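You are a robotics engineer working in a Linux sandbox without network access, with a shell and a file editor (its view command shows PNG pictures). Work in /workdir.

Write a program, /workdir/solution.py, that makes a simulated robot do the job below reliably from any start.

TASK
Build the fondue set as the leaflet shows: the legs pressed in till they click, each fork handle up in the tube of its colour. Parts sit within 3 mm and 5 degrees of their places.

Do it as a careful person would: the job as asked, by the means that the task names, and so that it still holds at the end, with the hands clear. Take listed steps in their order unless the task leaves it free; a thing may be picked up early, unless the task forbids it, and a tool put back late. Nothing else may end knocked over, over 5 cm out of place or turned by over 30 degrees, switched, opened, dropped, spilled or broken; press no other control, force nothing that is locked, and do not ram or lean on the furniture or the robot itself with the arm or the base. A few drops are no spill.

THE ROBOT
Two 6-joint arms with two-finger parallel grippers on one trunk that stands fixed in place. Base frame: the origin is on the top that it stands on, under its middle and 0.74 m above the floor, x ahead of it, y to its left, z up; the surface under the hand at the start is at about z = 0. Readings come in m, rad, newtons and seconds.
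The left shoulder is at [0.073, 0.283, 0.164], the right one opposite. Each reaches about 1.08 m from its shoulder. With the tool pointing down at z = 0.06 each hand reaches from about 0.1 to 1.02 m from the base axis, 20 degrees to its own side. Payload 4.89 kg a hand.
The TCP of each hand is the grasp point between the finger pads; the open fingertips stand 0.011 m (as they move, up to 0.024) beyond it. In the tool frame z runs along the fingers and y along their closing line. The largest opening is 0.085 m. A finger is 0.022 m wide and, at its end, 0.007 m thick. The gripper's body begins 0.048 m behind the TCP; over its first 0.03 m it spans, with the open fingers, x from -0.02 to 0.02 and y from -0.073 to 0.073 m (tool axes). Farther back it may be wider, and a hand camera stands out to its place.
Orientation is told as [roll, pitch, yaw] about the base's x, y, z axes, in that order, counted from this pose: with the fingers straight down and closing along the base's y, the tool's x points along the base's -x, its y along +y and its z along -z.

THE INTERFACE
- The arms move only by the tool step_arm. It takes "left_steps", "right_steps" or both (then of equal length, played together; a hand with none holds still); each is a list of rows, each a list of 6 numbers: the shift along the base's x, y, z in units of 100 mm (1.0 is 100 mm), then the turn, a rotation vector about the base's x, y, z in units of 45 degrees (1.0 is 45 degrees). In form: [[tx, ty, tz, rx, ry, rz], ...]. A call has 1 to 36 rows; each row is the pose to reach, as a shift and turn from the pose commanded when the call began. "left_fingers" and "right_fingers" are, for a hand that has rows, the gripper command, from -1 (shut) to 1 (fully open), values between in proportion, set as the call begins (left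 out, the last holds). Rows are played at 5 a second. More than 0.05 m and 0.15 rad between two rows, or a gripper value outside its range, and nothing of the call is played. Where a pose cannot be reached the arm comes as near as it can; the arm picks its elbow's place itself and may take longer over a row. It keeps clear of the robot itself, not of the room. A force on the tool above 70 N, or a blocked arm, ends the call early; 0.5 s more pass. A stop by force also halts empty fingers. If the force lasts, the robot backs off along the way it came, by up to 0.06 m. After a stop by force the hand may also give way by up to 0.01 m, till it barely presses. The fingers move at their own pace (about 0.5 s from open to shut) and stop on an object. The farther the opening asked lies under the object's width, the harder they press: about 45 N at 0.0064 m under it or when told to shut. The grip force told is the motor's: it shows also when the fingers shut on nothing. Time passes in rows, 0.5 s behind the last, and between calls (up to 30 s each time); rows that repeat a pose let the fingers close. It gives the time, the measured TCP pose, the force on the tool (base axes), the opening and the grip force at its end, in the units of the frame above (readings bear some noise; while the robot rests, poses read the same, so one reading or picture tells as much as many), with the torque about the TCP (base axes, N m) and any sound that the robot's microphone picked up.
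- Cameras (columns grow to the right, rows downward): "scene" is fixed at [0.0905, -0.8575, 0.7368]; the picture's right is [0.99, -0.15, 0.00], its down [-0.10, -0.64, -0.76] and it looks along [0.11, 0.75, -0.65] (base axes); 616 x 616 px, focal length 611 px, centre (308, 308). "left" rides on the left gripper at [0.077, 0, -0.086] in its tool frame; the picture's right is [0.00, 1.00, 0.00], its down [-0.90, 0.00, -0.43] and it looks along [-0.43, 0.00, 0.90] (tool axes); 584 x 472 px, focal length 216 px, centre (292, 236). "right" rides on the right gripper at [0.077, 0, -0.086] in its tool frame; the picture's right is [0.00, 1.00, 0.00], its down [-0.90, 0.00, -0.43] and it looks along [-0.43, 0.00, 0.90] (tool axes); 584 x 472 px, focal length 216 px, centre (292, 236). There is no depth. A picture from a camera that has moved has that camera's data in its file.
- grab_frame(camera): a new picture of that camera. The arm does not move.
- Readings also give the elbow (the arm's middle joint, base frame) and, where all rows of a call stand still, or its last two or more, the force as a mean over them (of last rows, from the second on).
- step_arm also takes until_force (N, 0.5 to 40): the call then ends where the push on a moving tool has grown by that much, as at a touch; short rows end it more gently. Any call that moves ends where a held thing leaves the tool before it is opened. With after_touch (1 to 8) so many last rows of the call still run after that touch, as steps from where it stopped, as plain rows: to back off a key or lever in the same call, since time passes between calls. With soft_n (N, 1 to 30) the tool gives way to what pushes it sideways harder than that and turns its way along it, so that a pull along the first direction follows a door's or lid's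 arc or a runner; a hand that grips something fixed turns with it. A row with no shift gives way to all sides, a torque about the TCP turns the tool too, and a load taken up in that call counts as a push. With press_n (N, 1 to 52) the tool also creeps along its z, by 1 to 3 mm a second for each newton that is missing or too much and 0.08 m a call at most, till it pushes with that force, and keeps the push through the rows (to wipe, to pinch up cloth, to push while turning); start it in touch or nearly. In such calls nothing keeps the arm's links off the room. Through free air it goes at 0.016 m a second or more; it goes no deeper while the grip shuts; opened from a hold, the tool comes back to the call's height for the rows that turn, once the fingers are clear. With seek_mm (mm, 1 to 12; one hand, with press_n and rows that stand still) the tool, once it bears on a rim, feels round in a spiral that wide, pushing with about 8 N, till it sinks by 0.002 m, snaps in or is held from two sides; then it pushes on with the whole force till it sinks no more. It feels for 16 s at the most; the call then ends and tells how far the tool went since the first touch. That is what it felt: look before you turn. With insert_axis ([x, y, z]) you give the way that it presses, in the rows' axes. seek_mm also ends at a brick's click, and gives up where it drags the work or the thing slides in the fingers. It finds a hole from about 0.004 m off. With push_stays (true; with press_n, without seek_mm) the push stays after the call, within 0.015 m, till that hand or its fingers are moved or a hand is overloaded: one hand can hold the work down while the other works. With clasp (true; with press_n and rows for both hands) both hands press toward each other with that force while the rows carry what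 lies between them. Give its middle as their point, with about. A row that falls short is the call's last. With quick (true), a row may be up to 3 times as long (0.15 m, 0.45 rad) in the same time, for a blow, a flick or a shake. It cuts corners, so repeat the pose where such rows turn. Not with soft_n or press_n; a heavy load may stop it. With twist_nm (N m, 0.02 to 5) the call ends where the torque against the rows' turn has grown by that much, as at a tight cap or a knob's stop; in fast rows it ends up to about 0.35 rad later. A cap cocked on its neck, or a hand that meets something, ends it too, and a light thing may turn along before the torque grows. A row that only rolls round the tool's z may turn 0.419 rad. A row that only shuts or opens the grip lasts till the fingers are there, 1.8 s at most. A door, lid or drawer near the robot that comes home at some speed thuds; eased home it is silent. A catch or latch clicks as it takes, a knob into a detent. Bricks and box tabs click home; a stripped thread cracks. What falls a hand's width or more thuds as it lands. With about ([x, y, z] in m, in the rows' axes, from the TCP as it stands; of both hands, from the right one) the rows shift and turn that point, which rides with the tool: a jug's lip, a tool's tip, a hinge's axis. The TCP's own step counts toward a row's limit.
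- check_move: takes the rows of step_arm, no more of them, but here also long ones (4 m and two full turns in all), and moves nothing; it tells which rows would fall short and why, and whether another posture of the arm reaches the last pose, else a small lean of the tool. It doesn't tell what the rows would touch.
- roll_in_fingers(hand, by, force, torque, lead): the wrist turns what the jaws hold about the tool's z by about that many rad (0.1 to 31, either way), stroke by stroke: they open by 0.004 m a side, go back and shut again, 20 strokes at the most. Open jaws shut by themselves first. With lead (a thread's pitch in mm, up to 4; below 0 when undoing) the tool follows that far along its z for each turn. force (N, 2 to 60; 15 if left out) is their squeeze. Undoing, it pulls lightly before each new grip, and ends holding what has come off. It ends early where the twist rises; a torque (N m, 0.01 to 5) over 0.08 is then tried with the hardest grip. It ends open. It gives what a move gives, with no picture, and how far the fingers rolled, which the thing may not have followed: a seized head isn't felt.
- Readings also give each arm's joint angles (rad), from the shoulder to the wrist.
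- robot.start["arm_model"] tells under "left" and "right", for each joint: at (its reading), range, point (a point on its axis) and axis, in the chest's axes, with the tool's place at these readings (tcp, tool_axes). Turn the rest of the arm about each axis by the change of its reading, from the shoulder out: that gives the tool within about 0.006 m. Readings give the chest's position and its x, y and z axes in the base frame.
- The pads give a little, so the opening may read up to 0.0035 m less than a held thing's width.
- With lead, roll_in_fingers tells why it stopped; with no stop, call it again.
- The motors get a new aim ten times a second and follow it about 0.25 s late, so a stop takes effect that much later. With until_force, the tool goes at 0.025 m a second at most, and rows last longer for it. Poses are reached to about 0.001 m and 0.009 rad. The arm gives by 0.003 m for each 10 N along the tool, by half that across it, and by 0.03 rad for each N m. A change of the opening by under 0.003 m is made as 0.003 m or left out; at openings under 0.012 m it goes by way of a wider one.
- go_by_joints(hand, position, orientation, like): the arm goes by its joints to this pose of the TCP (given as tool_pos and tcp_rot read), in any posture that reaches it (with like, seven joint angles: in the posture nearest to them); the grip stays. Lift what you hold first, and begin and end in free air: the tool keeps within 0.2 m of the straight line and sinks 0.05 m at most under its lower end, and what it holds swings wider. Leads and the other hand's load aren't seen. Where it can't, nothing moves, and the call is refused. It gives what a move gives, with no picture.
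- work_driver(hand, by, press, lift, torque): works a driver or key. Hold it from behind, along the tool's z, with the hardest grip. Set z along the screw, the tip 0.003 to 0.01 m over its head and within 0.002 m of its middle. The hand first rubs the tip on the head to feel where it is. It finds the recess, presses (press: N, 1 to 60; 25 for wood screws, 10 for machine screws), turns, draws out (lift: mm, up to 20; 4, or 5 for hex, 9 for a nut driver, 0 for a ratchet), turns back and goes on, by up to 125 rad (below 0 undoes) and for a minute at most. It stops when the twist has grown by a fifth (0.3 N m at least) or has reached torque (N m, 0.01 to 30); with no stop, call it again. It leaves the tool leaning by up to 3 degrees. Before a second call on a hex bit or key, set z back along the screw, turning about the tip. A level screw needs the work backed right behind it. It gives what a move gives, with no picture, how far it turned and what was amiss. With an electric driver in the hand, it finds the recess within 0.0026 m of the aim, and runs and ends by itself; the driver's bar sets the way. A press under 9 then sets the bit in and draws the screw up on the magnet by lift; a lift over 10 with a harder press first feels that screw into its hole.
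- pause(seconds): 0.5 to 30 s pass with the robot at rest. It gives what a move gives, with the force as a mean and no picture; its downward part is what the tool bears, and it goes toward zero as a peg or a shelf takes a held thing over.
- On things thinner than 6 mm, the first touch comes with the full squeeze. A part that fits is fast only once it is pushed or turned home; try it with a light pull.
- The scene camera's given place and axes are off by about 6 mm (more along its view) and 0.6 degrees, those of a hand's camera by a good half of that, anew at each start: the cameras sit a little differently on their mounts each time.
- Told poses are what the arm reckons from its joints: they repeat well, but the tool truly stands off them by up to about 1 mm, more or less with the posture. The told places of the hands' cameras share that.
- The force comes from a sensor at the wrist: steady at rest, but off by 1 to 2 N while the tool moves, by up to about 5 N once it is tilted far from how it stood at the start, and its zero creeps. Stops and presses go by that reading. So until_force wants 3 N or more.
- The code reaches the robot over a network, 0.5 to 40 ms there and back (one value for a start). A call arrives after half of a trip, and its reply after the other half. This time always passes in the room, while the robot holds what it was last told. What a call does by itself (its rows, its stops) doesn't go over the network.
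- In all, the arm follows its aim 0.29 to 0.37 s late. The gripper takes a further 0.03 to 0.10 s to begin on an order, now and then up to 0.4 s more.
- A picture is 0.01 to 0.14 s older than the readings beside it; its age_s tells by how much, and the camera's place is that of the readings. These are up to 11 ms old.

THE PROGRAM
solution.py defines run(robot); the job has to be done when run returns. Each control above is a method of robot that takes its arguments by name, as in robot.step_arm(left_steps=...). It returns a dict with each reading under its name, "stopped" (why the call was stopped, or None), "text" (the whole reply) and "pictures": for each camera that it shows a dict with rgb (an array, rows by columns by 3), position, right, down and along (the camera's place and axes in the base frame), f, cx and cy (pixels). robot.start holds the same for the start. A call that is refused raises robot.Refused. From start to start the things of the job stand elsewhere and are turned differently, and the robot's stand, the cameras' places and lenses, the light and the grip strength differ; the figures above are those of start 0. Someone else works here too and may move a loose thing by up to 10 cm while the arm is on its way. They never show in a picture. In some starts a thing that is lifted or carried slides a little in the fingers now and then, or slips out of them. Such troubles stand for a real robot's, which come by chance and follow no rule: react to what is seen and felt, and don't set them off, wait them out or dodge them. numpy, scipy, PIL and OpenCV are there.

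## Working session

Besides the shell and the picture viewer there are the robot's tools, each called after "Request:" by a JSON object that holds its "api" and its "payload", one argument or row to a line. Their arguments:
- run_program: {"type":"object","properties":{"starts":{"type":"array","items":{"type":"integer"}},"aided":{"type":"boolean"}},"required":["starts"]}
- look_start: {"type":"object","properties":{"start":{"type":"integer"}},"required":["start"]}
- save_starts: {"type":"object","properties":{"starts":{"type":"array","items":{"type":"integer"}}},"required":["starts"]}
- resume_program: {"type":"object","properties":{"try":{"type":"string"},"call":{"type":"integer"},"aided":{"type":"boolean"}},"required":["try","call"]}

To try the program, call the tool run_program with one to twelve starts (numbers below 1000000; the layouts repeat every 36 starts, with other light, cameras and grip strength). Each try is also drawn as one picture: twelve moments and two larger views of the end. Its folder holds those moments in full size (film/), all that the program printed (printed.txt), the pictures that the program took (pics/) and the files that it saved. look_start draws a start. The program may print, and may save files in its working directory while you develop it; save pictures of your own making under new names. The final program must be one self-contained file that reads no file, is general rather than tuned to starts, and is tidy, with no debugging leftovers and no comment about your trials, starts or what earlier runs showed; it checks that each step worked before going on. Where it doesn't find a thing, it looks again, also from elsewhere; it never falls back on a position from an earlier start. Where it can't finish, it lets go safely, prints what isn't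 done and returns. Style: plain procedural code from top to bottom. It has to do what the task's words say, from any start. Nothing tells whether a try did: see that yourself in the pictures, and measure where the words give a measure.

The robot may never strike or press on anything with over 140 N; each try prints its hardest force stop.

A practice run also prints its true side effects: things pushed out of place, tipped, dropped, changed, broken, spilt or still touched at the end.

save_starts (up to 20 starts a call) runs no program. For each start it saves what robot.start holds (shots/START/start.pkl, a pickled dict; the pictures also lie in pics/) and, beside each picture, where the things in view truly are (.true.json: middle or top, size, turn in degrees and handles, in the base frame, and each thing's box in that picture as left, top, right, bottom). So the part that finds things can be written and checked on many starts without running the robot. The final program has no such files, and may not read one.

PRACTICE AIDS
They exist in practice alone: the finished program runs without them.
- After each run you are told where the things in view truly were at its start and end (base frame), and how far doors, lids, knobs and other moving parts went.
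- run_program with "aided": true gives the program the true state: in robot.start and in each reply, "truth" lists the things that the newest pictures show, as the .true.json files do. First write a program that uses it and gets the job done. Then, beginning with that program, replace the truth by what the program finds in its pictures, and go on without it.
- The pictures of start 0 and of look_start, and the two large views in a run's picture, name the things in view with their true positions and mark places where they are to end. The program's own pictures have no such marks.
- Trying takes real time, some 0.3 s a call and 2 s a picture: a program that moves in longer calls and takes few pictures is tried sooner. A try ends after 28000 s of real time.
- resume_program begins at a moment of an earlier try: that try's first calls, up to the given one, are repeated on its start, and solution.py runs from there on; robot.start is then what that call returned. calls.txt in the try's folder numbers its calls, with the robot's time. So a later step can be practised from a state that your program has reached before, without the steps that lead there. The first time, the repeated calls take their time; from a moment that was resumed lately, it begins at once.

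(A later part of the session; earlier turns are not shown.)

```bash
cd /workdir; cat dev/src/54_find.py dev/src/60_grasp.py dev/src/70_survey.py
```

```text
# ---------------------------------------------------------------- finding the things

TABLE = ((-0.06, -0.78), (0.62, 0.78))
NEARBY = np.stack(np.meshgrid(*[np.linspace(-0.01, 0.01, 9)] * 2, [0.0]), -1).reshape(-1, 3)
LEANS = np.radians(np.arange(-3, 3.1, 0.75))
PERIOD = {"board": 2 * np.pi, "ring": 2 * np.pi / 3, "pot": np.pi}
GOOD_RATING, LEAST_RATING, LEAST_SCORE = 0.33, 0.22, 0.17


def plain_outline(name):
    """The outline that a part has however it is turned."""
    kind = kind_of(name)
    return {"ring": "round ring", "pot": "round pot", "leg": "racked leg", "fork": name.replace("fork", "handle")}.get(kind, kind)


def full_outline(name, racked=False):
    return ("racked " if racked else "") + (name if name in FORKS else kind_of(name))


def variants_of(kind):
    """The turns and leans, about a standing thing's plain outline, that it may have."""
    if kind == "fork":
        return [shift(z=0.16) @ turn("x", a) @ turn("y", b) @ shift(z=-0.16) for a in LEANS for b in LEANS]
    return [turn("z", yaw) for yaw in np.arange(-0.5, 0.5, 0.04 / PERIOD[kind]) * PERIOD[kind]] if kind in PERIOD else [np.eye(4)]


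def rating(views, outline, pose, offsets=NEARBY, unseen=0.0):
    """How well the outline shows near the pose, over all the views; near views count more. With no view it is unseen."""
    scores, shares = np.array([(score.max(), share.mean()) for score, share in
                               (agreement(view, OUTLINES[outline], pose, offsets) for view in views)]).T
    distances = np.array([np.linalg.norm(view["told"][:3, 3] - pose[:3, 3]) for view in views])
    weights = (shares * 0.5 / np.maximum(distances, 0.3)) ** 2
    return (scores @ weights + 0.3 * unseen) / (weights.sum() + 0.3)


def sightings(views, outline, height):
    """The places on the table where the outline may be, as (rating, pose, view), the likeliest first."""
    found = []
    for view in views:
        if (outline, height) not in view["spots"]:
            view["spots"][outline, height] = search(view, OUTLINES[outline], shift(z=height), *TABLE, 0.004)
        found += [(rating(views, outline, pose), pose, view) for pose in view["spots"][outline, height]]
    distinct = []
    for sighting in sorted(found, key=lambda sighting: -sighting[0]):
        if all(apart(sighting[1], other[1]) > 0.015 for other in distinct):
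            distinct.append(sighting)
    return distinct


def refine(name, views, outline, pose, reaches=(4, 3, 2, 1.5, 1.5)):
    """Fits a standing thing to the pictures."""
    kind = kind_of(name)
    lean = {"leg": 0.008, "fork": 0.02}.get(kind, 0.0)
    return fit(views, OUTLINES[outline], pose, [0.004, 0.004, 0, lean, lean, 0.04 * (kind in PERIOD)], reaches=reaches)


def find_board(views):
    """The board's rating and pose, starting from its collar and from each of its tubes."""
    known = state["where"].get("board")
    options = [] if known is None else [(rating([without_parts(view) for view in views], "board", known, unseen=GOOD_RATING), known)]
    if options and options[0][0] >= GOOD_RATING:
        return options[0]
    for outline, spot in [("collar", (0, 0))] + [(colour + " tube", spot) for colour, spot in TUBES.items()]:
        for _, pose, view in sightings(views, outline, 0.0)[:2]:
            poses = [pose @ variant @ shift(-spot[0], -spot[1]) for variant in variants_of("board")]
            pose = max(poses, key=lambda pose: agreement(view, OUTLINES["board"], pose, NEARBY[::10] / 3)[0].max())
            clear = [without_parts(view, pose) for view in views]
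            pose = refine("board", clear, "board", pose)
            options.append((rating(clear, "board", pose), pose))
    return max(options, key=lambda option: option[0])


def find_part(name, views, taken):
    """The rating and pose of a loose part that stands clear of the blocks that are taken."""
    kind, known, racked = kind_of(name), state["where"].get(name), name in RODS

    def is_free(pose):
        return block_gaps(np.array([[*pose[:2, 3], 0, 0]]), taken) > 0.7 * SIZE[kind][0]

    options = [(0.0, None)]
    if known is not None and is_free(known):
        options = [(rating(views, full_outline(name, in_rack(name)), known, unseen=GOOD_RATING), known)]
    if options[0][0] >= GOOD_RATING:
        return options[0]
    for score, pose, _ in sightings(views, plain_outline(name), RACK_FLOOR * racked):
        if len(options) < 4 and is_free(pose):
            pose = refine(name, views, plain_outline(name), pose, (3, 2, 2)) if not racked else pose
            if kind in PERIOD:
                pose = max((pose @ variant for variant in variants_of(kind)), key=lambda pose: rating(views, kind, pose, NEARBY))
            options.append((np.sqrt(max(score, 0) * max(rating(views, full_outline(name, racked), pose), 0)), pose))
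    return max(options, key=lambda option: option[0])


def set_board(pose):
    state["where"]["board"] = pose
    state["where"].update({name: pose @ on_board for name, on_board in state["aboard"].items()})


def forget(name):
    state["where"].pop(name, None)
    state["aboard"].pop(name, None)


def find_things(views):
    """Notes where the board and the loose parts are, and forgets those that are no longer where they were."""
    where = state["where"]
    score, pose = find_board(views)
    if score >= LEAST_RATING:
        set_board(pose)
    if "board" not in where:
        return
    taken = blocks_of("board", where["board"])
    for name in PARTS:
        if name not in state["aboard"]:
            score, pose = find_part(name, views, np.array(taken))
            if score < LEAST_RATING:
                forget(name)
                continue
            if name in RODS and pose is not where.get(name):
                where[name + "'s rack"] = pose
            where[name] = pose
            taken += blocks_of(name, pose)
    far = max(x + abs(np.cos(yaw)) * length + abs(np.sin(yaw)) * width + rounding for x, _, yaw, length, width, rounding, _ in taken)
    where["leaflet"] = shift(max(far, where.get("leaflet", shift())[0, 3]))


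def without_parts(view, board=None, load=None):
    """The view without the parts on the board and the carried one, for a clear look at the board."""
    board = state["where"]["board"] if board is None else board
    parts = [(name, board @ on_board) for name, on_board in state["aboard"].items()] + ([load] if load else [])
    return masked(view, [part_shape(name, pose) for name, pose in parts])


def score_of(view, outline, pose):
    return agreement(view, OUTLINES[outline], pose)[0][0]


def upright(pose):
    """The pose of a leaning part once it is set upright about its foot."""
    return flat_pose(*apply(pose, [0, 0, 0.012])[:2], yaw_of(pose), pose[2, 3])


def in_rack(name):
    rack = state["where"].get(name + "'s rack")
    return rack is not None and name in state["where"] and np.linalg.norm(rack[:3, 3] - state["where"][name][:3, 3]) < 0.02


def locate(name, view, guess, span=0.014):
    """The pose of a standing part that is near the guess, from a close view; None if it isn't there."""
    if name in RODS and name in state["aboard"]:
        return locate_top(name, view, guess)
    kind, outline = kind_of(name), full_outline(name, in_rack(name))
    pose = search(view, OUTLINES[plain_outline(name)], upright(guess), (-span, -span), (span, span), 0.001)[0]
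    if kind in PERIOD:
        pose = refine(name, [view], plain_outline(name), pose)
    pose = max((pose @ variant for variant in variants_of(kind)), key=lambda pose: agreement(view, OUTLINES[outline], pose, NEARBY[::10] / 10)[0].max())
    pose = refine(name, [view], outline, pose)
    return pose if score_of(view, outline, pose) > LEAST_SCORE else None


def locate_top(name, view, guess):
    """The pose of a leg or fork whose foot is held where the guess has it; None if its top isn't seen."""
    outline, guess, height = full_outline(name, name in LEGS), upright(guess), SIZE[kind_of(name)][1]
    foot, span = shift(*guess[:3, 3]) @ shift(z=0.012), 0.075 * height
    x, y = (search(view, OUTLINES[plain_outline(name)], guess, (-span, -span), (span, span), 0.0005)[0] - guess)[:2, 3] / (0.8 * height)
    pose = foot @ small_pose([0, 0, 0, -y, x, 0]) @ inverse(foot) @ guess
    pose = fit([view], OUTLINES[outline], pose, [0.0003, 0.0003, 0, 0.01, 0.01, 0], foot, (2, 2, 1.5, 1.5))
    return pose if score_of(view, outline, pose) > LEAST_SCORE else None


def locate_board(view, load=None):
    """Corrects the board's pose from a close view; tells whether it was where it had been."""
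    view, outline = without_parts(view, load=load), OUTLINES["board"]
    pose = search(view, outline, state["where"]["board"], (-0.006, -0.006), (0.006, 0.006), 0.001)[0]
    share = agreement(view, outline, pose)[1][0]
    pose = fit([view], outline, pose, [0.002, 0.002, 0, 0, 0, 0.006 if share > 0.4 else 0.001])
    if score_of(view, "board", pose) < LEAST_SCORE * min(1, 2 * share):
        return False
    set_board(pose)
    return True


def held_pose(name, view, tool, in_tool):
    """Where the part is in the fingers now; it may have slid or swung between the pads."""
    outline, before, by_rim = state["held outline"], tool @ in_tool, name in ("ring", "pot")
    pivot = flat_pose(*tool[:2, 3], np.arctan2(-tool[0, 1], tool[1, 1]), tool[2, 3])
    slides = np.stack(np.meshgrid(np.arange(-8, 9), [0], np.arange(-20, 5)), -1).reshape(-1, 3) @ pivot[:3, :3].T * 0.00075
    options = []
    for swing in np.radians(np.arange(-5, 6)):
        pose = pivot @ turn("y", swing) @ inverse(pivot) @ before
        scores = agreement(view, outline, pose, slides)[0] - 12 * np.linalg.norm(slides, axis=1) - 2 * abs(swing)
        options.append((scores.max(), shift(*slides[scores.argmax()]) @ pose))
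    slack = [0.002, 0.0003, 0.002, 0.03 if by_rim else 0.002, 0.012, 0.015 * by_rim]
    pose = fit([view], outline, max(options, key=lambda option: option[0])[1], slack, pivot, (2, 2, 1.5) if name in RODS else (4, 3, 2, 1.5))
    gain = agreement(view, outline, pose)[0][0] - agreement(view, outline, before)[0][0]
    return inverse(tool) @ pose if gain > (0.2 if name in RODS else 0.06) else in_tool


# ---------------------------------------------------------------- choosing a grasp

# For each kind: the width between the pads, the opening on the way in, the height of the fingertips over the
# part's underside, the level distance of the grasp from its axis, and the lifts at pick-up and over its place.
GRIP = {"cup": (0.056, 0.070, 0.0115, 0.0, 0.08, 0.075), "tin": (0.047, 0.064, 0.023, 0.0, 0.08, 0.07),
        "crown": (0.056, 0.070, 0.003, 0.0, 0.08, 0.06), "leg": (0.014, 0.034, 0.058, 0.0, 0.07, 0.06),
        "ring": (0.021, 0.040, 0.0015, 0.066, 0.10, 0.04), "pot": (0.005, 0.030, 0.040, 0.0648, 0.09, 0.04),
        "fork": (0.013, 0.034, 0.150, 0.0, 0.07, 0.075)}
TOUCHING = {"tin": ("cup",), "crown": ("tin", "cup"), "pot": ("ring",)}
TILTS = np.radians([0, 12, -12, 24, -24, 36, -36])
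CAMERA_PLACE = np.array([0.077, 0.0, -0.086, 1.0])


def tool_on(kind, yaw, tilt):
    """The tool's pose in the frame of an upright part that it grips, heading this way and tilted about its closing line."""
    width, _, tips, offset = GRIP[kind][:4]
    height = tips + fingertip_reach(width) * np.cos(tilt)
    if kind not in ("leg", "fork", "pot"):
        height += 0.011 * abs(np.sin(tilt))
    return turn("z", yaw) @ shift(0, offset, height) @ turn("y", tilt) @ DOWNWARD


def grasps_on(kind):
    """All the grasps worth trying on an upright part, each with a cost."""
    grasps = []
    for tilt in TILTS:
        if abs(tilt) > 0.45 and kind in ("crown", "ring") or abs(tilt) > 0.3 and kind == "ring":
            continue
        for yaw in np.radians(np.arange(0, 360, 15)):
            if kind == "pot" and abs(np.cos(yaw)) < 0.45:
                continue
            grasp = tool_on(kind, yaw, tilt)
            if kind in ("ring", "pot"):
                grasps.append((shift(*(-2 * grasp[:2, 3])) @ grasp, 6 * abs(tilt)))
            grasps.append((grasp, 6 * abs(tilt)))
    return grasps


def same_looking(kind):
    """The turns about its axis that leave a part as it was."""
    count = {"ring": 3, "pot": 2}.get(kind, 24)
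    return [turn("z", 2 * np.pi * k / count) for k in range(count)]


def pose_costs(hand, poses, lift, gap, load, touching):
    """How awkward it is to come down to each of these tool poses; infinite where it can't be done."""
    low, high = free_swing(hand)
    cost = np.zeros(len(poses))
    for height in (0.0, lift):
        postures = postures_of(hand, raised(poses, height))
        room, among_things = clearance(hand, postures, gap, load, touching)
        cost += 40 * np.maximum(0.025 - room, 0) + 60 * np.maximum(0.012 - among_things, 0)
        cost += 0.1 * np.nan_to_num(postures[:, 5]) ** 2 / 2 + 4 * np.maximum(np.nan_to_num(postures[:, 1]) - 0.65, 0)
        cost[(room < 0) | (among_things < 0) | ~((postures[:, 0] > low) & (postures[:, 0] < high))] = np.inf
    return cost


def best_release(hand, name, in_tool, target):
    """The tool poses that put a held part at the target, as (cost, pose), the best first."""
    kind = kind_of(name)
    poses = np.array([target @ alike @ inverse(in_tool) for alike in same_looking(kind)])
    costs = pose_costs(hand, poses, GRIP[kind][5], GRIP[kind][1], (name, in_tool), TOUCHING.get(kind, ()) + (name,))
    return [(costs[k], poses[k]) for k in np.argsort(costs) if np.isfinite(costs[k])]


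def view_costs(name, hand, tools):
    """Extra costs of tool poses at a part: for a hidden foot, a lean that the pads don't take out, and a heading tried before."""
    pose = state["where"][name]
    sight = ball_row(tools[:, :3] @ CAMERA_PLACE, raised(pose, 0.035)[None, :3, 3], 14, 0.005)[:, :-3]
    costs = 2.0 * (block_gaps(sight, table_blocks((name,))) < 0) + 40 * abs(tools[:, :2, 0] @ pose[:2, 2])
    for tried_hand, tried in state["tried"][name]:
        costs += 1.5 * np.maximum(tools[:, :3, 0] @ tried[:3, 0], 0) ** 2 * (1 + (hand == tried_hand))
    return costs


def choose_grasp(name, target):
    """The hand, the grasp (in the part's frame) and the trip with which the part can be taken to the target."""
    kind, where = kind_of(name), upright(state["where"][name])
    width, opening, _, _, lift, over = GRIP[kind]
    grasps, touching = grasps_on(kind), TOUCHING.get(kind, ()) + (name,)
    picks, shortlist = np.array([where @ grasp for grasp, _ in grasps]), []
    for hand in HANDS:
        costs = pose_costs(hand, picks, lift, opening, None, touching) + view_costs(name, hand, picks) + [extra for _, extra in grasps]
        options, releases = [], {}
        for k in np.argsort(costs)[:np.isfinite(costs).sum()]:
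            if len(options) > 8 and costs[k] > min(option[0] for option in options):
                break
            grasp = grasps[k][0]
            key = k if kind in ("ring", "pot") else round(grasp[2, 0], 3)
            if key not in releases:
                releases[key] = best_release(hand, name, inverse(grasp), target)
            options += [(costs[k] + cost, hand, grasp, pose) for cost, pose in releases[key][:1]]
        shortlist += sorted(options, key=lambda option: option[0])[:12:2]
    for _, hand, grasp, release in sorted(shortlist, key=lambda option: option[0]):
        pick = where @ grasp
        trip = plan_trip(hand, [([raised(pick, lift), pick], FULL_GAP, None),
                                ([raised(release, over), release], width, (name, inverse(grasp)))])
        if trip is not None:
            return hand, grasp, trip
    return None


# ---------------------------------------------------------------- looking round

def vantage(hand, swing, reach, height, sixth):
    low, high = free_swing(hand)
    swing = np.clip(swing, min(low + 0.03, posture_now(hand)[0]), max(high - 0.03, posture_now(hand)[0]))
    return skeleton(hand, [swing, reach, height, 0, np.pi / 2, sixth])["poses"]


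def look_round(hand, swing, reach, heights):
    """Up to three views from one spot, with the wrist turned between them."""
    views = []
    for sixth, height in zip(np.sign(posture_now(hand)[5] + 1e-9) * np.array([2.0, 0.0, -2.0]), heights):
        if travel(hand, vantage(hand, swing, reach, height, sixth), FULL_GAP):
            views.append(look(hand))
    return views


def draw_back():
    """Raises both hands, with the arms drawn in."""
    for hand in HANDS:
        now = posture_now(hand)
        travel(hand, vantage(hand, np.clip(now[0], -0.8, 0.7), 0.3, 0.36, now[5]), FULL_GAP)


def survey(wanted):
    """Looks for the board and the loose parts, from more spots till the wanted ones are found."""
    views = []
    draw_back()
    for swing, reach, height in ((None, 0.3, 0.36), (0.0, 0.45, 0.33), (0.6, 0.28, 0.28), (-0.5, 0.28, 0.28)):
        for hand in HANDS:
            views += look_round(hand, posture_now(hand)[0] if swing is None else swing, reach, [height] * 3)
        if views:
            find_things(views)
        if all(name in state["where"] for name in wanted):
            break


def calibrate(hand):
    """Learns how the camera sits on the hand, from views of the board; tells whether that worked."""
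    board = state["where"]["board"]
    swing, reach = postures_of(hand, board @ DOWNWARD)[0, :2]
    for rise in (0.0, 0.08):
        views = look_round(hand, swing, np.clip(reach, 0.24, 0.7), np.array([0.13, 0.2, 0.13]) + rise)
        if len(views) >= 2:
            pose = fit(views, OUTLINES["board"], board, [0.005, 0.005, 0, 0, 0, 0.03], reaches=(10, 8, 6, 4, 3, 2, 1.5, 1.5), mount_slack=0.003)
            if rating(views, "board", pose, np.zeros((1, 3))) > 0.4:
                set_board(pose)
                return True
            state["mount"][hand] = np.eye(4)
    return False
```

```bash
cd /workdir; cat dev/src/80_work.py dev/src/90_run.py dev/debug.py dev/vt.py dev/s.py
```

```text
# ---------------------------------------------------------------- taking a part and putting it in its place

# The height over its seat at which a part is still clear of what takes it.
ENTRY = {"cup": 0.012, "tin": 0.024, "crown": 0.016, "leg": 0.024, "ring": 0.014, "pot": 0.016, "fork": 0.060}
DOWN = [0, 0, -1]


def place_of(name):
    """A part's place in the board's frame."""
    kind = kind_of(name)
    spot = SOCKETS[LEGS.index(name)] if kind == "leg" else TUBES[name.split()[0]] if kind == "fork" else (0, 0)
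    return shift(*spot, SEAT[kind])


def target_of(name):
    """Where to put a part; tin and crown go halfway toward the part that takes them."""
    holder = state["aboard"].get({"tin": "cup", "crown": "tin"}.get(name), np.eye(4))
    return state["where"]["board"] @ shift(*holder[:2, 3] / 2) @ place_of(name)


def note_aboard(name, pose):
    state["where"][name], state["aboard"][name] = pose, inverse(state["where"]["board"]) @ pose


def holding(name, hand):
    return abs(gap_of(hand) - GRIP[kind_of(name)][0]) < 0.0035


def rise(hand, height, **options):
    return straight(hand, raised(state["aim"][hand], height), **options)


def let_go(name, hand):
    set_fingers(hand, GRIP[kind_of(name)][1])
    state["held"] = ()
    rise(hand, 0.07, step=0.02, rest=1)


def lose(name, hand):
    """Opens the hand, takes it up and notes that the part has to be looked for."""
    let_go(name, hand)
    forget(name)


def grip(name, hand, grasp):
    """Takes hold of the part that the hand is above and sets it upright; gives its pose in the tool frame, or None."""
    kind, where = kind_of(name), state["where"]
    _, opening, _, _, lift, _ = GRIP[kind]
    planned, pose = where[name], locate(name, look(hand), where[name])
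    if pose is None:
        return forget(name)
    where[name] = pose
    if abs(wrapped(yaw_of(pose) - yaw_of(planned))) > 0.15:
        return None
    pick = upright(pose) @ grasp
    straight(hand, raised(pick, lift - 0.01), gap=opening)
    arrived = straight(hand, pick, step=0.005, rest=2, until_force=8)
    seen = locate(name, look(hand), pose)
    if not arrived or seen is None or apart(upright(seen), upright(pose)) > 0.004:
        return lose(name, hand)
    set_fingers(hand, 0.0)
    if not holding(name, hand):
        return lose(name, hand)
    view = look(hand)
    pose = locate_top(name, view, seen) if name in RODS else locate(name, view, seen, 0.006)
    if pose is None:
        return lose(name, hand)
    outline = full_outline(name)
    state["held outline"] = as_seen(view, OUTLINES["held " + outline], pose) if name in RODS else OUTLINES[outline]
    in_tool, where[name], state["held"] = inverse(tool_pose(hand)) @ pose, upright(pose), (name,)
    if name in RODS:
        straight(hand, where[name] @ inverse(in_tool), step=0.002, rest=2)
    return in_tool


def lift_out(name, hand):
    """Lifts the gripped part; tells whether it came free and is still in the hand."""
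    kind, pick = kind_of(name), state["aim"][hand]
    free = name not in RODS or straight(hand, raised(pick, 0.03), step=0.004, until_force=6)
    if not free and holding(name, hand) and name in LEGS and name in state["aboard"]:
        state["done"].add(name)
    if free:
        straight(hand, raised(pick, GRIP[kind][4]), step=0.015, rest=1)
    if not holding(name, hand):
        return lose(name, hand)
    if free and in_rack(name):
        free = agreement(look(hand), OUTLINES[kind + " hole"], state["where"][name], 0.4 * NEARBY)[0].max() > 0.3
    if not free:
        straight(hand, pick, step=0.004, until_force=6)
        return let_go(name, hand)
    state["aboard"].pop(name, None)
    return True


def carry(name, hand, in_tool, target):
    """Takes the held part to above the target; gives how it is turned against the target, or None."""
    for _, release in best_release(hand, name, in_tool, target)[:12:3]:
        if holding(name, hand) and travel(hand, [raised(release, GRIP[kind_of(name)][5]), release], load=(name, in_tool)):
            return inverse(target) @ release @ in_tool
    return None


def lower(name, hand, release):
    """Lowers the held part onto its seat, feeling round if it lands on a rim; tells whether it got there."""
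    low_enough = release[2, 3] + 0.35 * ENTRY[kind_of(name)]
    straight(hand, raised(release, -0.008), step=0.002, until_force=5)
    if holding(name, hand) and tool_pose(hand)[2, 3] > low_enough:
        play(hand, [state["aim"][hand]] * 2, press_n=8, seek_mm=4, insert_axis=DOWN)
        rise(hand, 0.002)
        straight(hand, shift(*state["aim"][hand][:2, 3] - release[:2, 3], -0.008) @ release, step=0.002, until_force=5)
    return tool_pose(hand)[2, 3] < low_enough and holding(name, hand)


def put(name, hand, in_tool):
    """Brings the held part onto its seat and keeps hold of it; tells whether that worked. If not, it is put back."""
    kind = kind_of(name)
    for _ in range(3):
        spin = carry(name, hand, in_tool, target_of(name))
        if spin is None:
            break
        for _ in range(2):
            view, tool = look(hand), tool_pose(hand)
            in_tool = held_pose(name, view, tool, in_tool)
            in_place = locate_board(view, (name, tool @ in_tool))
            release = target_of(name) @ spin @ inverse(in_tool)
            if not in_place or not straight(hand, raised(release, ENTRY[kind]), step=0.005, rest=1, until_force=6):
                break
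        else:
            if lower(name, hand, release):
                return True
        if not holding(name, hand):
            break
        rise(hand, max(raised(release, GRIP[kind][5])[2, 3] - state["aim"][hand][2, 3], 0.01), step=0.01)
        if not in_place:
            score, board = find_board([masked(look(hand), [part_shape(name, tool_pose(hand) @ in_tool)])])
            if score < LEAST_RATING:
                break
            set_board(board)
    origin = state["where"][name]
    spin = carry(name, hand, in_tool, origin)
    if spin is not None:
        lower(name, hand, origin @ spin @ inverse(in_tool))
    elif holding(name, hand):
        rise(hand, -0.3, step=0.01, until_force=5)
    lose(name, hand)
    return False


def press_home(name, hand, clicks):
    """Presses a leg into its socket with the shut fingers on its point; tells whether it clicked."""
    if state["clicks"] == clicks:
        set_fingers(hand, 0.024)
        tool = state["aim"][hand].copy()
        clear = 0.005 + 0.011 * np.sin(lean_of(tool))
        tool[:3, 3] = apply(target_of(name), [0, 0, SIZE["leg"][1] + clear]) - fingertip_reach(0.0) * tool[:3, 2]
        straight(hand, tool, step=0.015)
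        set_fingers(hand, 0.0)
        rise(hand, -clear - 0.006, step=0.002, until_force=6)
    for force in (20, 35, 50):
        if state["clicks"] == clicks:
            play(hand, [state["aim"][hand]] * 3, press_n=force, insert_axis=DOWN)
    rise(hand, 0.0001)
    return state["clicks"] > clicks


def check_place(name, hand):
    """Looks whether a part on the board stands in its place; notes where it is, or that it is lost."""
    view = look(hand)
    if not locate_board(view):
        return False
    pose = locate(name, view, target_of(name) if name in FORKS else state["where"][name])
    if pose is None:
        return forget(name)
    note_aboard(name, pose)
    on_board, middle = state["aboard"][name], shift(z=SIZE[kind_of(name)][1] / 2)
    askew = abs(wrapped(yaw_of(on_board), PERIOD[name])) if name in PERIOD else 0.0
    # A fork that won't stay upright may rest against its tube's rim.
    limit = 0.007 if name in FORKS and len(state["tried"][name]) > 3 else 0.0025
    return apart(on_board @ middle, place_of(name) @ middle) < limit and askew < 0.06


def install(name, hand, grasp):
    """One attempt at a part, with the hand above it; tells whether the part is in its place now."""
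    if name in state["aboard"] and name not in LEGS and check_place(name, hand):
        return True
    state["tried"][name].append((hand, state["aim"][hand]))
    in_tool, clicks = grip(name, hand, grasp) if name in state["where"] else None, state["clicks"]
    if in_tool is None:
        return False
    in_tube = name in FORKS and name in state["aboard"]
    if not in_tube and not (lift_out(name, hand) and put(name, hand, in_tool)):
        return False
    note_aboard(name, target_of(name))
    clicked = name in LEGS and press_home(name, hand, clicks)
    let_go(name, hand)
    return clicked if name in LEGS else check_place(name, hand)


# ---------------------------------------------------------------- the job

STAGES = (("cup",), ("tin",), ("crown",), LEGS, ("ring",), ("pot",), FORKS)


def start_up(robot):
    state.clear()
    state.update(robot=robot, reading=robot.start, where={}, aboard={}, done=set(), held=(), clicks=0,
                 tried={name: [] for name in PARTS}, mount={hand: np.eye(4) for hand in HANDS},
                 base={hand: np.array(robot.start["arm_model"][hand]["point"][0]) * [1, 1, 0] for hand in HANDS})
    state["aim"] = {hand: tool_pose(hand) for hand in HANDS}


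def still_to_do(names):
    """The parts that aren't in place; those that will stand in a shoulder's way come last."""
    def room(name):
        return min(apart(target_of(name), shift(*base)) for base in state["base"].values())
    return sorted((name for name in names if name not in state["done"]), key=room, reverse=True)


def do_stage(names):
    """Puts these parts in place, in any order; tells whether that worked."""
    stuck = 0
    for _ in range(4 + 4 * len(names)):
        if not still_to_do(names) or stuck > 1:
            break
        if stuck or any(name not in state["where"] for name in names):
            survey(names)
        for name in still_to_do(names):
            choice = choose_grasp(name, target_of(name)) if name in state["where"] else None
            if choice:
                stuck, (hand, grasp, trip) = 0, choice
                if not take_trip(hand, trip, FULL_GAP):
                    state["tried"][name].append((hand, state["where"][name] @ grasp))
                    draw_back()
                elif install(name, hand, grasp):
                    state["done"].add(name)
                break
        else:
            stuck += 1
    return not still_to_do(names)


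def build():
    survey(PARTS)
    if "board" not in state["where"]:
        return
    for hand in HANDS:
        if not calibrate(hand):
            survey(PARTS)
            calibrate(hand)
    if all(do_stage(names) for names in STAGES):
        # A last look at the parts that later moves could have disturbed.
        state["done"] -= {"pot", *FORKS}
        do_stage(("pot", *FORKS))


def run(robot):
    start_up(robot)
    build()
    draw_back()
    left_over = [name for names in STAGES for name in names if name not in state["done"]]
    print("Not done, these parts are not in place: " + ", ".join(left_over) if left_over else "The fondue set is built.")

# ======== development wrapper (not part of the final program)
import pickle, time as _time, sys as _sys, traceback as _tb
_CAP,_CPU=int(globals().get("CAP",520)),330; _LOG=[]; _OUT=open('notes.txt','w')
def dbg(*a): print(*a,file=_OUT,flush=True)
def _caller(skip=('look','play','straight','follow','set_fingers','take_trip','travel','<genexpr>','<listcomp>','w','step_arm','grab_frame','_caller')):
    f=_sys._getframe(1)
    while f and f.f_code.co_name in skip: f=f.f_back
    return f"{f.f_code.co_name}:{f.f_lineno}"
def _fmt(x):
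    if isinstance(x,np.ndarray) and x.shape==(4,4):
        return '<%.1f %.1f %.1f y%.1f l%.1f>'%(*x[:3,3]*1000,np.degrees(yaw_of(x)),np.degrees(lean_of(x)))
    if isinstance(x,np.ndarray): return str(np.round(x,3).tolist()) if x.size<8 else 'arr'
    if isinstance(x,dict): return 'v%s'%x['id'] if 'id' in x else '{'+', '.join(f'{k}:{_fmt(v)}' for k,v in x.items())+'}'
    if isinstance(x,(list,tuple)): return '['+' '.join(_fmt(v) for v in x[:12])+']'
    if isinstance(x,(float,np.floating)): return '%.4g'%x
    return str(x)
class _Proxy:
    def __init__(s,r): s.r=r; s.start=r.start; s.Refused=r.Refused; s.n=0
    def __getattr__(s,k): return getattr(s.r,k)
    def step_arm(s,**k):
        if s.n>_CAP or _time.process_time()>_CPU: raise RuntimeError('cap')
        try: r=s.r.step_arm(**k)
        except s.Refused as e: dbg('REFUSED',_caller(),e); raise
        s.n+=1; h='left' if 'left_steps' in k else 'right'
        extra=[l[:60] if 'as much as was asked' in l else l for l in r['text'].split('\n') if not l.startswith(('time','left_','right_','chest','left joints','right joints'))]
        o={a:b for a,b in k.items() if 'steps' not in a and a!='insert_axis'}
        dbg(f"   #{s.n} {_caller()} {h[0]} t={r['time']} p={r[h+'_tool_pos']} F={r[h+'_contact_force']} g={r[h+'_finger_gap']}",_fmt(o) if o else '',extra or '')
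        return r
    def grab_frame(s,camera):
        r=s.r.grab_frame(camera=camera); s.n+=1; p=dict(r['pictures'][camera]); f=f"v{len(_LOG):03d}.png"
        cv2.imwrite(f,p.pop('rgb')[:,:,::-1])
        _LOG.append(dict(file=f,tag=_caller()+' '+str(state.get('doing','')),hand=camera,pic=p,tool=tool_pose(camera),gap=gap_of(camera),truth=r.get('truth',[]),call=s.n,
                         q={h:posture_now(h) for h in HANDS},base=state['base'],mount=dict(state['mount']),where=dict(state['where']),aboard=dict(state['aboard']),held=state.get('held')))
        pickle.dump(_LOG,open('log.pkl','wb'))
        return r
_look=look
def look(hand):
    v=_look(hand); v['id']=len(_LOG)-1; return v
def _truth_near(P,name):
    k=kind_of(name); word={'pot':'caquelon'}.get(k,k)
    C=[t for t in (_LOG[-1]['truth'] if _LOG else []) if t['name'].endswith(word)]
    if not C: return ''
    c=apply(P,[0,0,SIZE[k][1]/2 if k in SIZE else .0357]); t=min(C,key=lambda t:np.linalg.norm(t['centre']-c))
    e=(c-t['centre'])*1000; per={'ring':120,'pot':180,'board':360}.get(k)
    return 'ERR %.1f %.1f %.1f'%tuple(e)+(' yaw %.1f'%wrapped(np.degrees(yaw_of(P))-t['yaw'],per) if per else '')+f" tilt {t['tilt']}"
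def _trace(name):
    f=globals().get(name)
    if f is None: return
    def w(*a,**k):
        if name in _OPEN: dbg('>>>',name,_fmt(a))
        if name in ('install',): state['doing']=a[0]
        t0=_time.process_time(); r=f(*a,**k); dt=_time.process_time()-t0
        P=[x for x in (r if isinstance(r,tuple) else (r,)) if isinstance(x,np.ndarray) and x.shape==(4,4)]
        N=[x for x in a if isinstance(x,str) and x not in HANDS]
        dbg('<<<' if name in _OPEN else ' ',name,'' if name in _OPEN else _fmt(a),'->',_fmt(r),_truth_near(P[0],N[0]) if P and N and name in _ERR else '','(%.1fs)'%dt if dt>1 else '')
        return r
    globals()[name]=w
_OPEN=('install','survey','calibrate')
_ERR=()
for _n in _OPEN+_ERR+('find_things','lower','grip','lift_out','put','press_home','check_place'): _trace(_n)
_hp=held_pose
def held_pose(name,view,tool,in_tool):
    r=_hp(name,view,tool,in_tool); o=state['held outline']
    dbg('  held_pose',name,_fmt(view),'score %.2f -> %.2f'%(agreement(view,o,tool@in_tool)[0][0],agreement(view,o,tool@r)[0][0]),'' if r is in_tool else 'SLID '+_fmt(((tool@r)[:3,3]-(tool@in_tool)[:3,3])*1000),_fmt(tool@r),_truth_near(tool@r,name)); return r
_lb=locate_board
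def locate_board(view,load=None):
    r=_lb(view,load); B=state['where']['board']; a=agreement(without_parts(view,load=load),OUTLINES['board'],B)
    dbg('  board',_fmt(view),r,'score %.2f share %.2f'%(a[0][0],a[1][0]),_truth_near(B,'board')); return r
_lo=locate
def locate(name,view,*a):
    P=_lo(name,view,*a)
    dbg('  locate',name,_fmt(view),None if P is None else 'score %.2f '%score_of(view,full_outline(name,in_rack(name)),P)+_fmt(P)+' '+_truth_near(P,name)); return P
_lt=locate_top
def locate_top(name,view,*a):
    P=_lt(name,view,*a)
    if name not in state['aboard'] or _sys._getframe(1).f_code.co_name=='grip': dbg('  top',name,_fmt(view),None if P is None else 'score %.2f '%score_of(view,full_outline(name,name in LEGS),P)+_fmt(P)+' '+_truth_near(P,name))
    return P
_fp=find_part
def find_part(name,*a):
    r=_fp(name,*a); dbg('  find',name,_fmt(r)); return r
_fb=find_board
def find_board(*a):
    r=_fb(*a); dbg('  find board',_fmt(r)); return r
_run=run
def run(robot):
    try: _run(_Proxy(robot))
    except Exception: dbg(_tb.format_exc()); raise
    finally: dbg('cpu',_time.process_time(),_fmt(state.get('where')))
import glob,pickle,sys,time,os
src=''.join(open(f).read() for f in sorted(glob.glob('/workdir/dev/src/[1-6]*.py')))
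exec(src); exec(open('/workdir/dev/aid.py').read())
np.set_printoptions(precision=2,suppress=True,linewidth=200)
def load(run):
    L=pickle.load(open(run+'/log.pkl','rb'))
    for e in L: e['run']=run
    state['base']={'left':np.array([.06,.42,0]),'right':np.array([.06,-.42,0])}
    if 'base' in L[0]: state['base']=L[0]['base']; return L
    for e in L[:2]: state['base'][e['hand']]=state['base'][e['hand']]+(e['tool']-skeleton(e['hand'],e['q'][e['hand']])['poses'][0])[:3,3]*[1,1,0]
    return L
def view_of(e):
    p=dict(e['pic']); p['rgb']=cv2.imread(e['run']+'/'+e['file'])[:,:,::-1]; v=make_view(e['hand'],p,e['tool'],e['gap'],e['q']); v['rgb']=p['rgb']; return v
RUNS=sorted(glob.glob('/workdir/runs/00[56]_*'))
def calibrate_run(run,force=False):
    f=run+'/mount.pkl'
    if os.path.exists(f) and not force: state['mount']=pickle.load(open(f,'rb')); return
    L=load(run); state['mount']={h:np.eye(4) for h in HANDS}; B=from_truth(L[0]['truth']+L[1]['truth']+L[4]['truth'])['board']
    for h in HANDS:
        V=[view_of(e) for e in L if e['tag']=='calib' and e['hand']==h]
        if not V: continue
        P=fit(V,OUTLINES['board'],B,[.005,.005,0,0,0,.03],reaches=(8,6,4,3,2,1.5,1.5),mount_slack=.003)
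        m=state['mount'][h]
        print(run[-8:],h,len(V),'board',(P-B)[:2,3]*1000,round(np.degrees(wrapped(yaw_of(P)-yaw_of(B))),2),'mount',m[:3,3]*1000,np.degrees(Rotation.from_matrix(m[:3,:3]).as_rotvec()),np.array([agreement(v,OUTLINES['board'],P)[0][0] for v in V]))
    pickle.dump(state['mount'],open(f,'wb'))
def overlay(v,items,box=None,z=3,mask=False):
    im=np.ascontiguousarray(v['rgb'][:,:,::-1]).copy()
    if mask: im[~v['free']]=im[~v['free']]//2+np.array([0,70,0],np.uint8)
    im=cv2.resize(im,None,fx=z,fy=z,interpolation=cv2.INTER_CUBIC); pts=[]
    for o,P in items:
        _,_,px,_,sh=project(v,o,P); pts+=list(px[:,sh].T)
        for q in px[:,sh].T: cv2.circle(im,tuple(int(x) for x in np.round((q+.5)*z-.5)),1,(255,0,255),-1)
    if box:
        c=(np.min(pts,0)+np.max(pts,0))/2*z if pts else np.array([292,236])*z
        return cv2.getRectSubPix(im,box,(float(c[0]),float(c[1])))
    return im
def sheet(T,cols):
    T=list(T)
    while len(T)%cols: T.append(T[0]*0)
    cv2.imwrite('/tmp/f.jpg',np.vstack([np.hstack(T[i:i+cols]) for i in range(0,len(T),cols)]),[1,90])
def stats(items,groups,reach=2.5):
    """items: (view,pose,mount); groups: name->rows"""
    for n,rows in groups.items():
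        rows=rows.astype(np.float32); E=[];J=[];A=[];N=0
        for v,P,m in items:
            state['mount']=m
            pts,nr,er,st,_=edge_errors(v,rows,P,reach); sh=project(v,rows,P)[4].sum(); N+=sh
            loc=nr@(inverse(P)@camera_of(v))[:3,:3].T
            if len(er): E+=list(er); J+=list(np.c_[np.linalg.norm(loc[:,:2],axis=1),loc[:,2]]/1000)
            if sh>3: A.append(agreement(v,rows,P)[0][0])
        E=np.array(E);J=np.array(J)
        if len(E)>5:
            r=least_squares(lambda x:np.r_[E-J@x,.3*x[1]],[0,0],loss='cauchy',f_scale=.4)
            print(f"{n:20s} n={N:5d} fnd={len(E)/N:.2f} bias={np.median(E):5.2f}px dr={r.x[0]:5.2f} dz={r.x[1]:5.2f} mad={np.median(abs(r.fun)):.2f} agree={np.mean(A):.2f} p10={np.percentile(A,10):.2f}")
def true_pose(e,name,near=None):
    W=from_truth(e['truth']); k=kind_of(name)
    C=[P for n,P in W.items() if n==name or k=='leg' and kind_of(n)=='leg']
    return min(C,key=lambda P:apart(P,e['tool'])) if C else None
def triples(kind):
    for r in RUNS:
        calibrate_run(r); L=load(r)
        for i,e in enumerate(L[:-3]):
            if e['tag'].startswith('pick') and kind_of(e['tag'])==kind and L[i+1]['tag'].startswith('at') and L[i+2]['tag'].startswith('lifted') and not (r.endswith('start1') and i>53):
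                n=e['tag'][5:]; P=true_pose(L[i+1],n)
                if P is not None: yield n,P,L[i:i+5]
"""s.py RUN [START..]: one-line-per-event summary of debug runs"""
import sys,glob,re
for d in sorted(glob.glob(f'/workdir/runs/{int(sys.argv[1]):03d}_start*'),key=lambda d:int(d.split('start')[-1])):
    if len(sys.argv)>2 and d.split('start')[-1] not in sys.argv[2:]: continue
    out=[]; last=''; n=t=''
    for i,l in enumerate(open(d+'/notes.txt'),1):
        m=re.match(r'\s+#(\d+) \S+ . t=([\d.]+)',l)
        if m: n,t=m.groups()
        if l.startswith('>>> install'):
            m=re.match(r'>>> install \[(.*) (left|right) <.* l([\d.]+)>',l); tl=round(180-float(m[3])); out.append(f"|{m[1].split()[0][:3]}:{m[2][0]}{tl or ''}"); at=i
        elif l.startswith('<<< install') and 'True' not in l: out.append(f'FAIL@{at}')
        elif l.startswith('>>> survey'): out.append(f'S@{i}')
        elif l.startswith('  find_things'): out.append('r')
        elif l.startswith('<<< calibrate') and 'True' not in l: out.append('CALFAIL')
        elif 'SLID' in l and 'held_pose pot' not in l: out.append('slid')
        elif 'seek_mm' in l: out.append('seek')
        elif 'left the tool' in l: out.append('SLIP')
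        elif 'thud' in l: out.append('thud')
        elif 'REFUSED' in l or 'Traceback' in l: out.append(l.strip()[:60]+f'@{i}')
        elif m and 'stopped' in l and 'force on the tool changed' not in l: out.append(f'STOP@{i}')
        elif m and 'short' in l: out.append(f'short@{i}')
        elif l.startswith('  board') and 'False' in l: out.append('noboard')
        elif l.startswith(('  locate','  top')):
            e=re.search(r'ERR (\S+) (\S+)',l)
            if l.rstrip().endswith('None'): out.append('none')
            elif e and max(abs(float(e[1])),abs(float(e[2])))>2: out.append(f'err{e[1]},{e[2]}')
        elif l.startswith('cpu'): last=l[:9]
    print(d.split('start')[-1],f'n={n} t={t}',last,' '.join(out).replace(' |','|'))
```

View /workdir/start0/pics/000_scene.png

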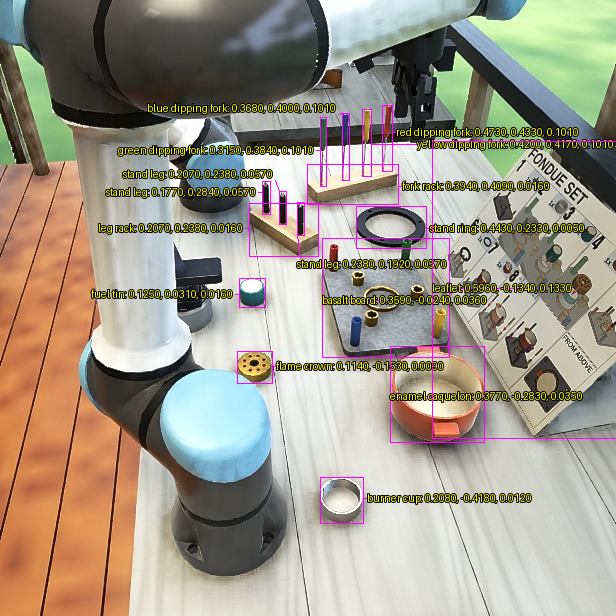

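```bash
cd /workdir; cat dev/n.sh; for a in "36 143 148" "36 214 218" "36 277 281" "37 304 308" "38 80 96" "39 82 86" "39 109 113" "39 140 144" "39 276 280"; do echo "== $a"; sh dev/n.sh 10 $a | cut -c1-260; done
```

```text
#!/bin/sh
# n.sh RUN START from to : notes, compact
sed -n "${3:-1},${4:-9999}p" /workdir/runs/$(printf %03d $1)_start$2/notes.txt | grep -v "look_round\|draw_back\|  find [^b]" | sed 's/{[a-z]*_fingers:[-0-9.]*}//; s/{until_force:[0-9]*}//; s/ (left hand)//; s/ (right hand)//; s/: the force on the tool changed.*//; s/ tilt 0$//; s/^ *//; s/, / /g' | cut -c1-${W:-170}
== 36 143 148
held_pose first leg v35 score 0.70 -> 0.70  <426.9 -24.7 39.8 y-30.0 l0.3> ERR 1.8 0.4 -0.2 tilt 1
board v35 True score 0.64 share 0.77 ERR 1.6 -0.2 -0.3 yaw 0.0
#103 put:1225 r t=217.2 p=[0.4265 -0.0229 0.1224] F=[-0.2 0.2 0.1] g=0.0141  
#104 lower:1205 r t=220.8 p=[0.4262 -0.0224 0.0996] F=[-0.3 0.7 0.8] g=0.0141  ['stopped in row 15: the force on the tool change']
lower [first leg right <425.8 -22.9 98.3 y-150.0 l178.9>] -> True  
put [first leg right <0.3 0.1 82.3 y-120.0 l178.9>] -> True  
== 36 214 218
board v47 True score 0.69 share 0.50 ERR 1.4 0.1 -0.3 yaw -0.0
#157 put:1225 r t=314.4 p=[0.3261 -0.0806 0.1226] F=[-0.2 0.9 -0.6] g=0.0141  
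#158 lower:1205 r t=317.8 p=[0.3257 -0.0802 0.0996] F=[-0.2 0.2 0.6] g=0.0141  ['stopped in row 15: the force on the tool change']
lower [third leg right <326.0 -80.4 98.4 y-149.9 l178.7>] -> True  
put [third leg right <0.0 0.4 82.4 y-104.8 l178.7>] -> True  
== 36 277 281
board v58 True score 0.32 share 0.26 ERR 1.7 -0.3 -0.3 yaw -0.1
#201 put:1225 r t=394.1 p=[0.3271 0.0298 0.1813] F=[0.5 0.7 -3.1] g=0.0045  
#202 lower:1205 r t=396.8 p=[0.3273 0.0304 0.1661] F=[-0.1 0.5 -2.8] g=0.0045  ['stopped in row 10: the force on the tool change']
lower [pot right <327.0 30.0 165.4 y-146.4 l177.7>] -> True  
put [pot right <1.3 -62.9 65.6 y123.6 l179.2>] -> True  
== 37 304 308
board v65 True score 0.27 share 0.30 ERR 0.4 -0.6 -0.3 yaw -0.3
#216 put:1225 r t=424.6 p=[0.1054 -0.1312 0.1821] F=[0.0 -0.6 -3.0] g=0.0044  
#217 lower:1205 r t=427.3 p=[0.1052 -0.1314 0.1665] F=[-0.1 0.1 -2.9] g=0.0044  ['stopped in row 11: the force on the tool change']
lower [pot right <105.3 -131.3 166.7 y-163.8 l177.7>] -> True  
put [pot right <-0.6 -63.6 66.2 y103.5 l179.2>] -> True  
== 38 80 96
held_pose tin v22 score 0.77 -> 0.77  <282.6 196.0 43.9 y5.0 l0.2> ERR -1.5 -0.0 -0.1
board v22 True score 0.69 share 0.74 ERR -1.4 0.3 -0.3 yaw 0.0
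#59 put:1225 r t=133.1 p=[0.2829 0.1955 0.0884] F=[-0.1 0.1 -0.6] g=0.0463  
#60 lower:1205 r t=136.6 p=[0.2829 0.1956 0.0646] F=[-0.2 0.7 0.6] g=0.0463  ['stopped in row 15: the force on the tool change']
lower [tin right <282.8 195.7 64.7 y-114.9 l179.9>] -> True  
put [tin right <-0.3 0.6 44.7 y-119.9 l179.9>] -> True  
#61 let_go:1133 r t=138.3 p=[0.2828 0.1956 0.0645] F=[0.0 -0.3 0.5] g=0.064  
#62 rise:1129 r t=140.1 p=[0.2829 0.1954 0.1344] F=[-0.1 0.2 -0.5] g=0.064  
board v23 True score 0.73 share 0.94 ERR -1.8 0.3 -0.3 yaw -0.0
locate tin v23 score 0.75 <282.4 195.7 20.0 y-175.0 l0.0> ERR -1.6 0.7 0.0
check_place [tin right] -> True  
<<< install  -> True  (1.5s)
#64 do_stage:1330 r t=145.2 p=[0.2798 -0.0074 0.2398] F=[0.2 0.2 0.0] g=0.0853  
#65 do_stage:1330 r t=148.8 p=[0.2064 -0.1941 0.24] F=[0.5 0.5 -0.4] g=0.0853  
#66 do_stage:1330 r t=151.5 p=[0.1204 -0.2951 0.2089] F=[0.0 0.7 0.6] g=0.0853  ["right hand out of reach approached as far as the arm can: row 10 (row 10: the arm would 
== 39 82 86
board v22 True score 0.61 share 0.74 ERR -0.5 1.2 -0.3 yaw -0.3
#60 put:1225 r t=142.8 p=[0.3653 -0.0327 0.0872] F=[1.1 -0.2 -0.4] g=0.0464  
#61 lower:1205 r t=146.1 p=[0.3652 -0.0325 0.065] F=[0.3 -0.2 1.6] g=0.0464  ['stopped in row 14: the force on the tool change']
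lower [tin right <365.1 -32.6 63.4 y-144.3 l179.6>] -> True  
put [tin right <0.1 0.8 44.8 y-165.0 l179.8>] -> True  
== 39 109 113
board v28 True score 0.52 share 0.60 ERR -0.7 1.4 -0.3 yaw -0.3
#77 put:1225 r t=172.3 p=[0.365 -0.0323 0.0816] F=[0.2 -2.0 1.9] g=0.0552  
#78 lower:1205 r t=175.0 p=[0.365 -0.032 0.0655] F=[-0.4 -1.4 3.2] g=0.0552  ['stopped in row 11: the force on the tool change']
lower [crown right <365.0 -32.1 65.4 y-144.4 l156.2>] -> True  
put [crown right <-10.2 0.7 23.3 y-163.9 l156.2>] -> True  
== 39 140 144
board v35 True score 0.56 share 0.69 ERR -0.6 0.9 -0.3 yaw -0.3
#99 put:1225 r t=207.5 p=[0.3759 0.0322 0.1222] F=[0.4 0.0 0.8] g=0.0141  
#100 lower:1205 r t=210.8 p=[0.3762 0.0319 0.0997] F=[0.0 -0.2 1.0] g=0.0141  ['stopped in row 14: the force on the tool change']
lower [first leg right <375.7 31.9 98.4 y-144.4 l179.1>] -> True  
put [first leg right <0.3 0.1 82.4 y-105.2 l179.1>] -> True  
== 39 276 280
board v60 True score 0.41 share 0.33 ERR -0.3 1.1 -0.3 yaw -0.3
#203 put:1225 r t=411.5 p=[0.305 -0.0058 0.1427] F=[0.5 -0.1 -1.3] g=0.0211  
#204 lower:1205 r t=414.0 p=[0.3051 -0.0046 0.1294] F=[0.0 0.7 -1.2] g=0.0211  ['stopped in row 10: the force on the tool change']
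lower [ring right <305.0 -5.3 128.8 y-115.0 l179.7>] -> True  
put [ring right <-1.0 -66.2 24.7 y-105.6 l179.8>] -> True  
```

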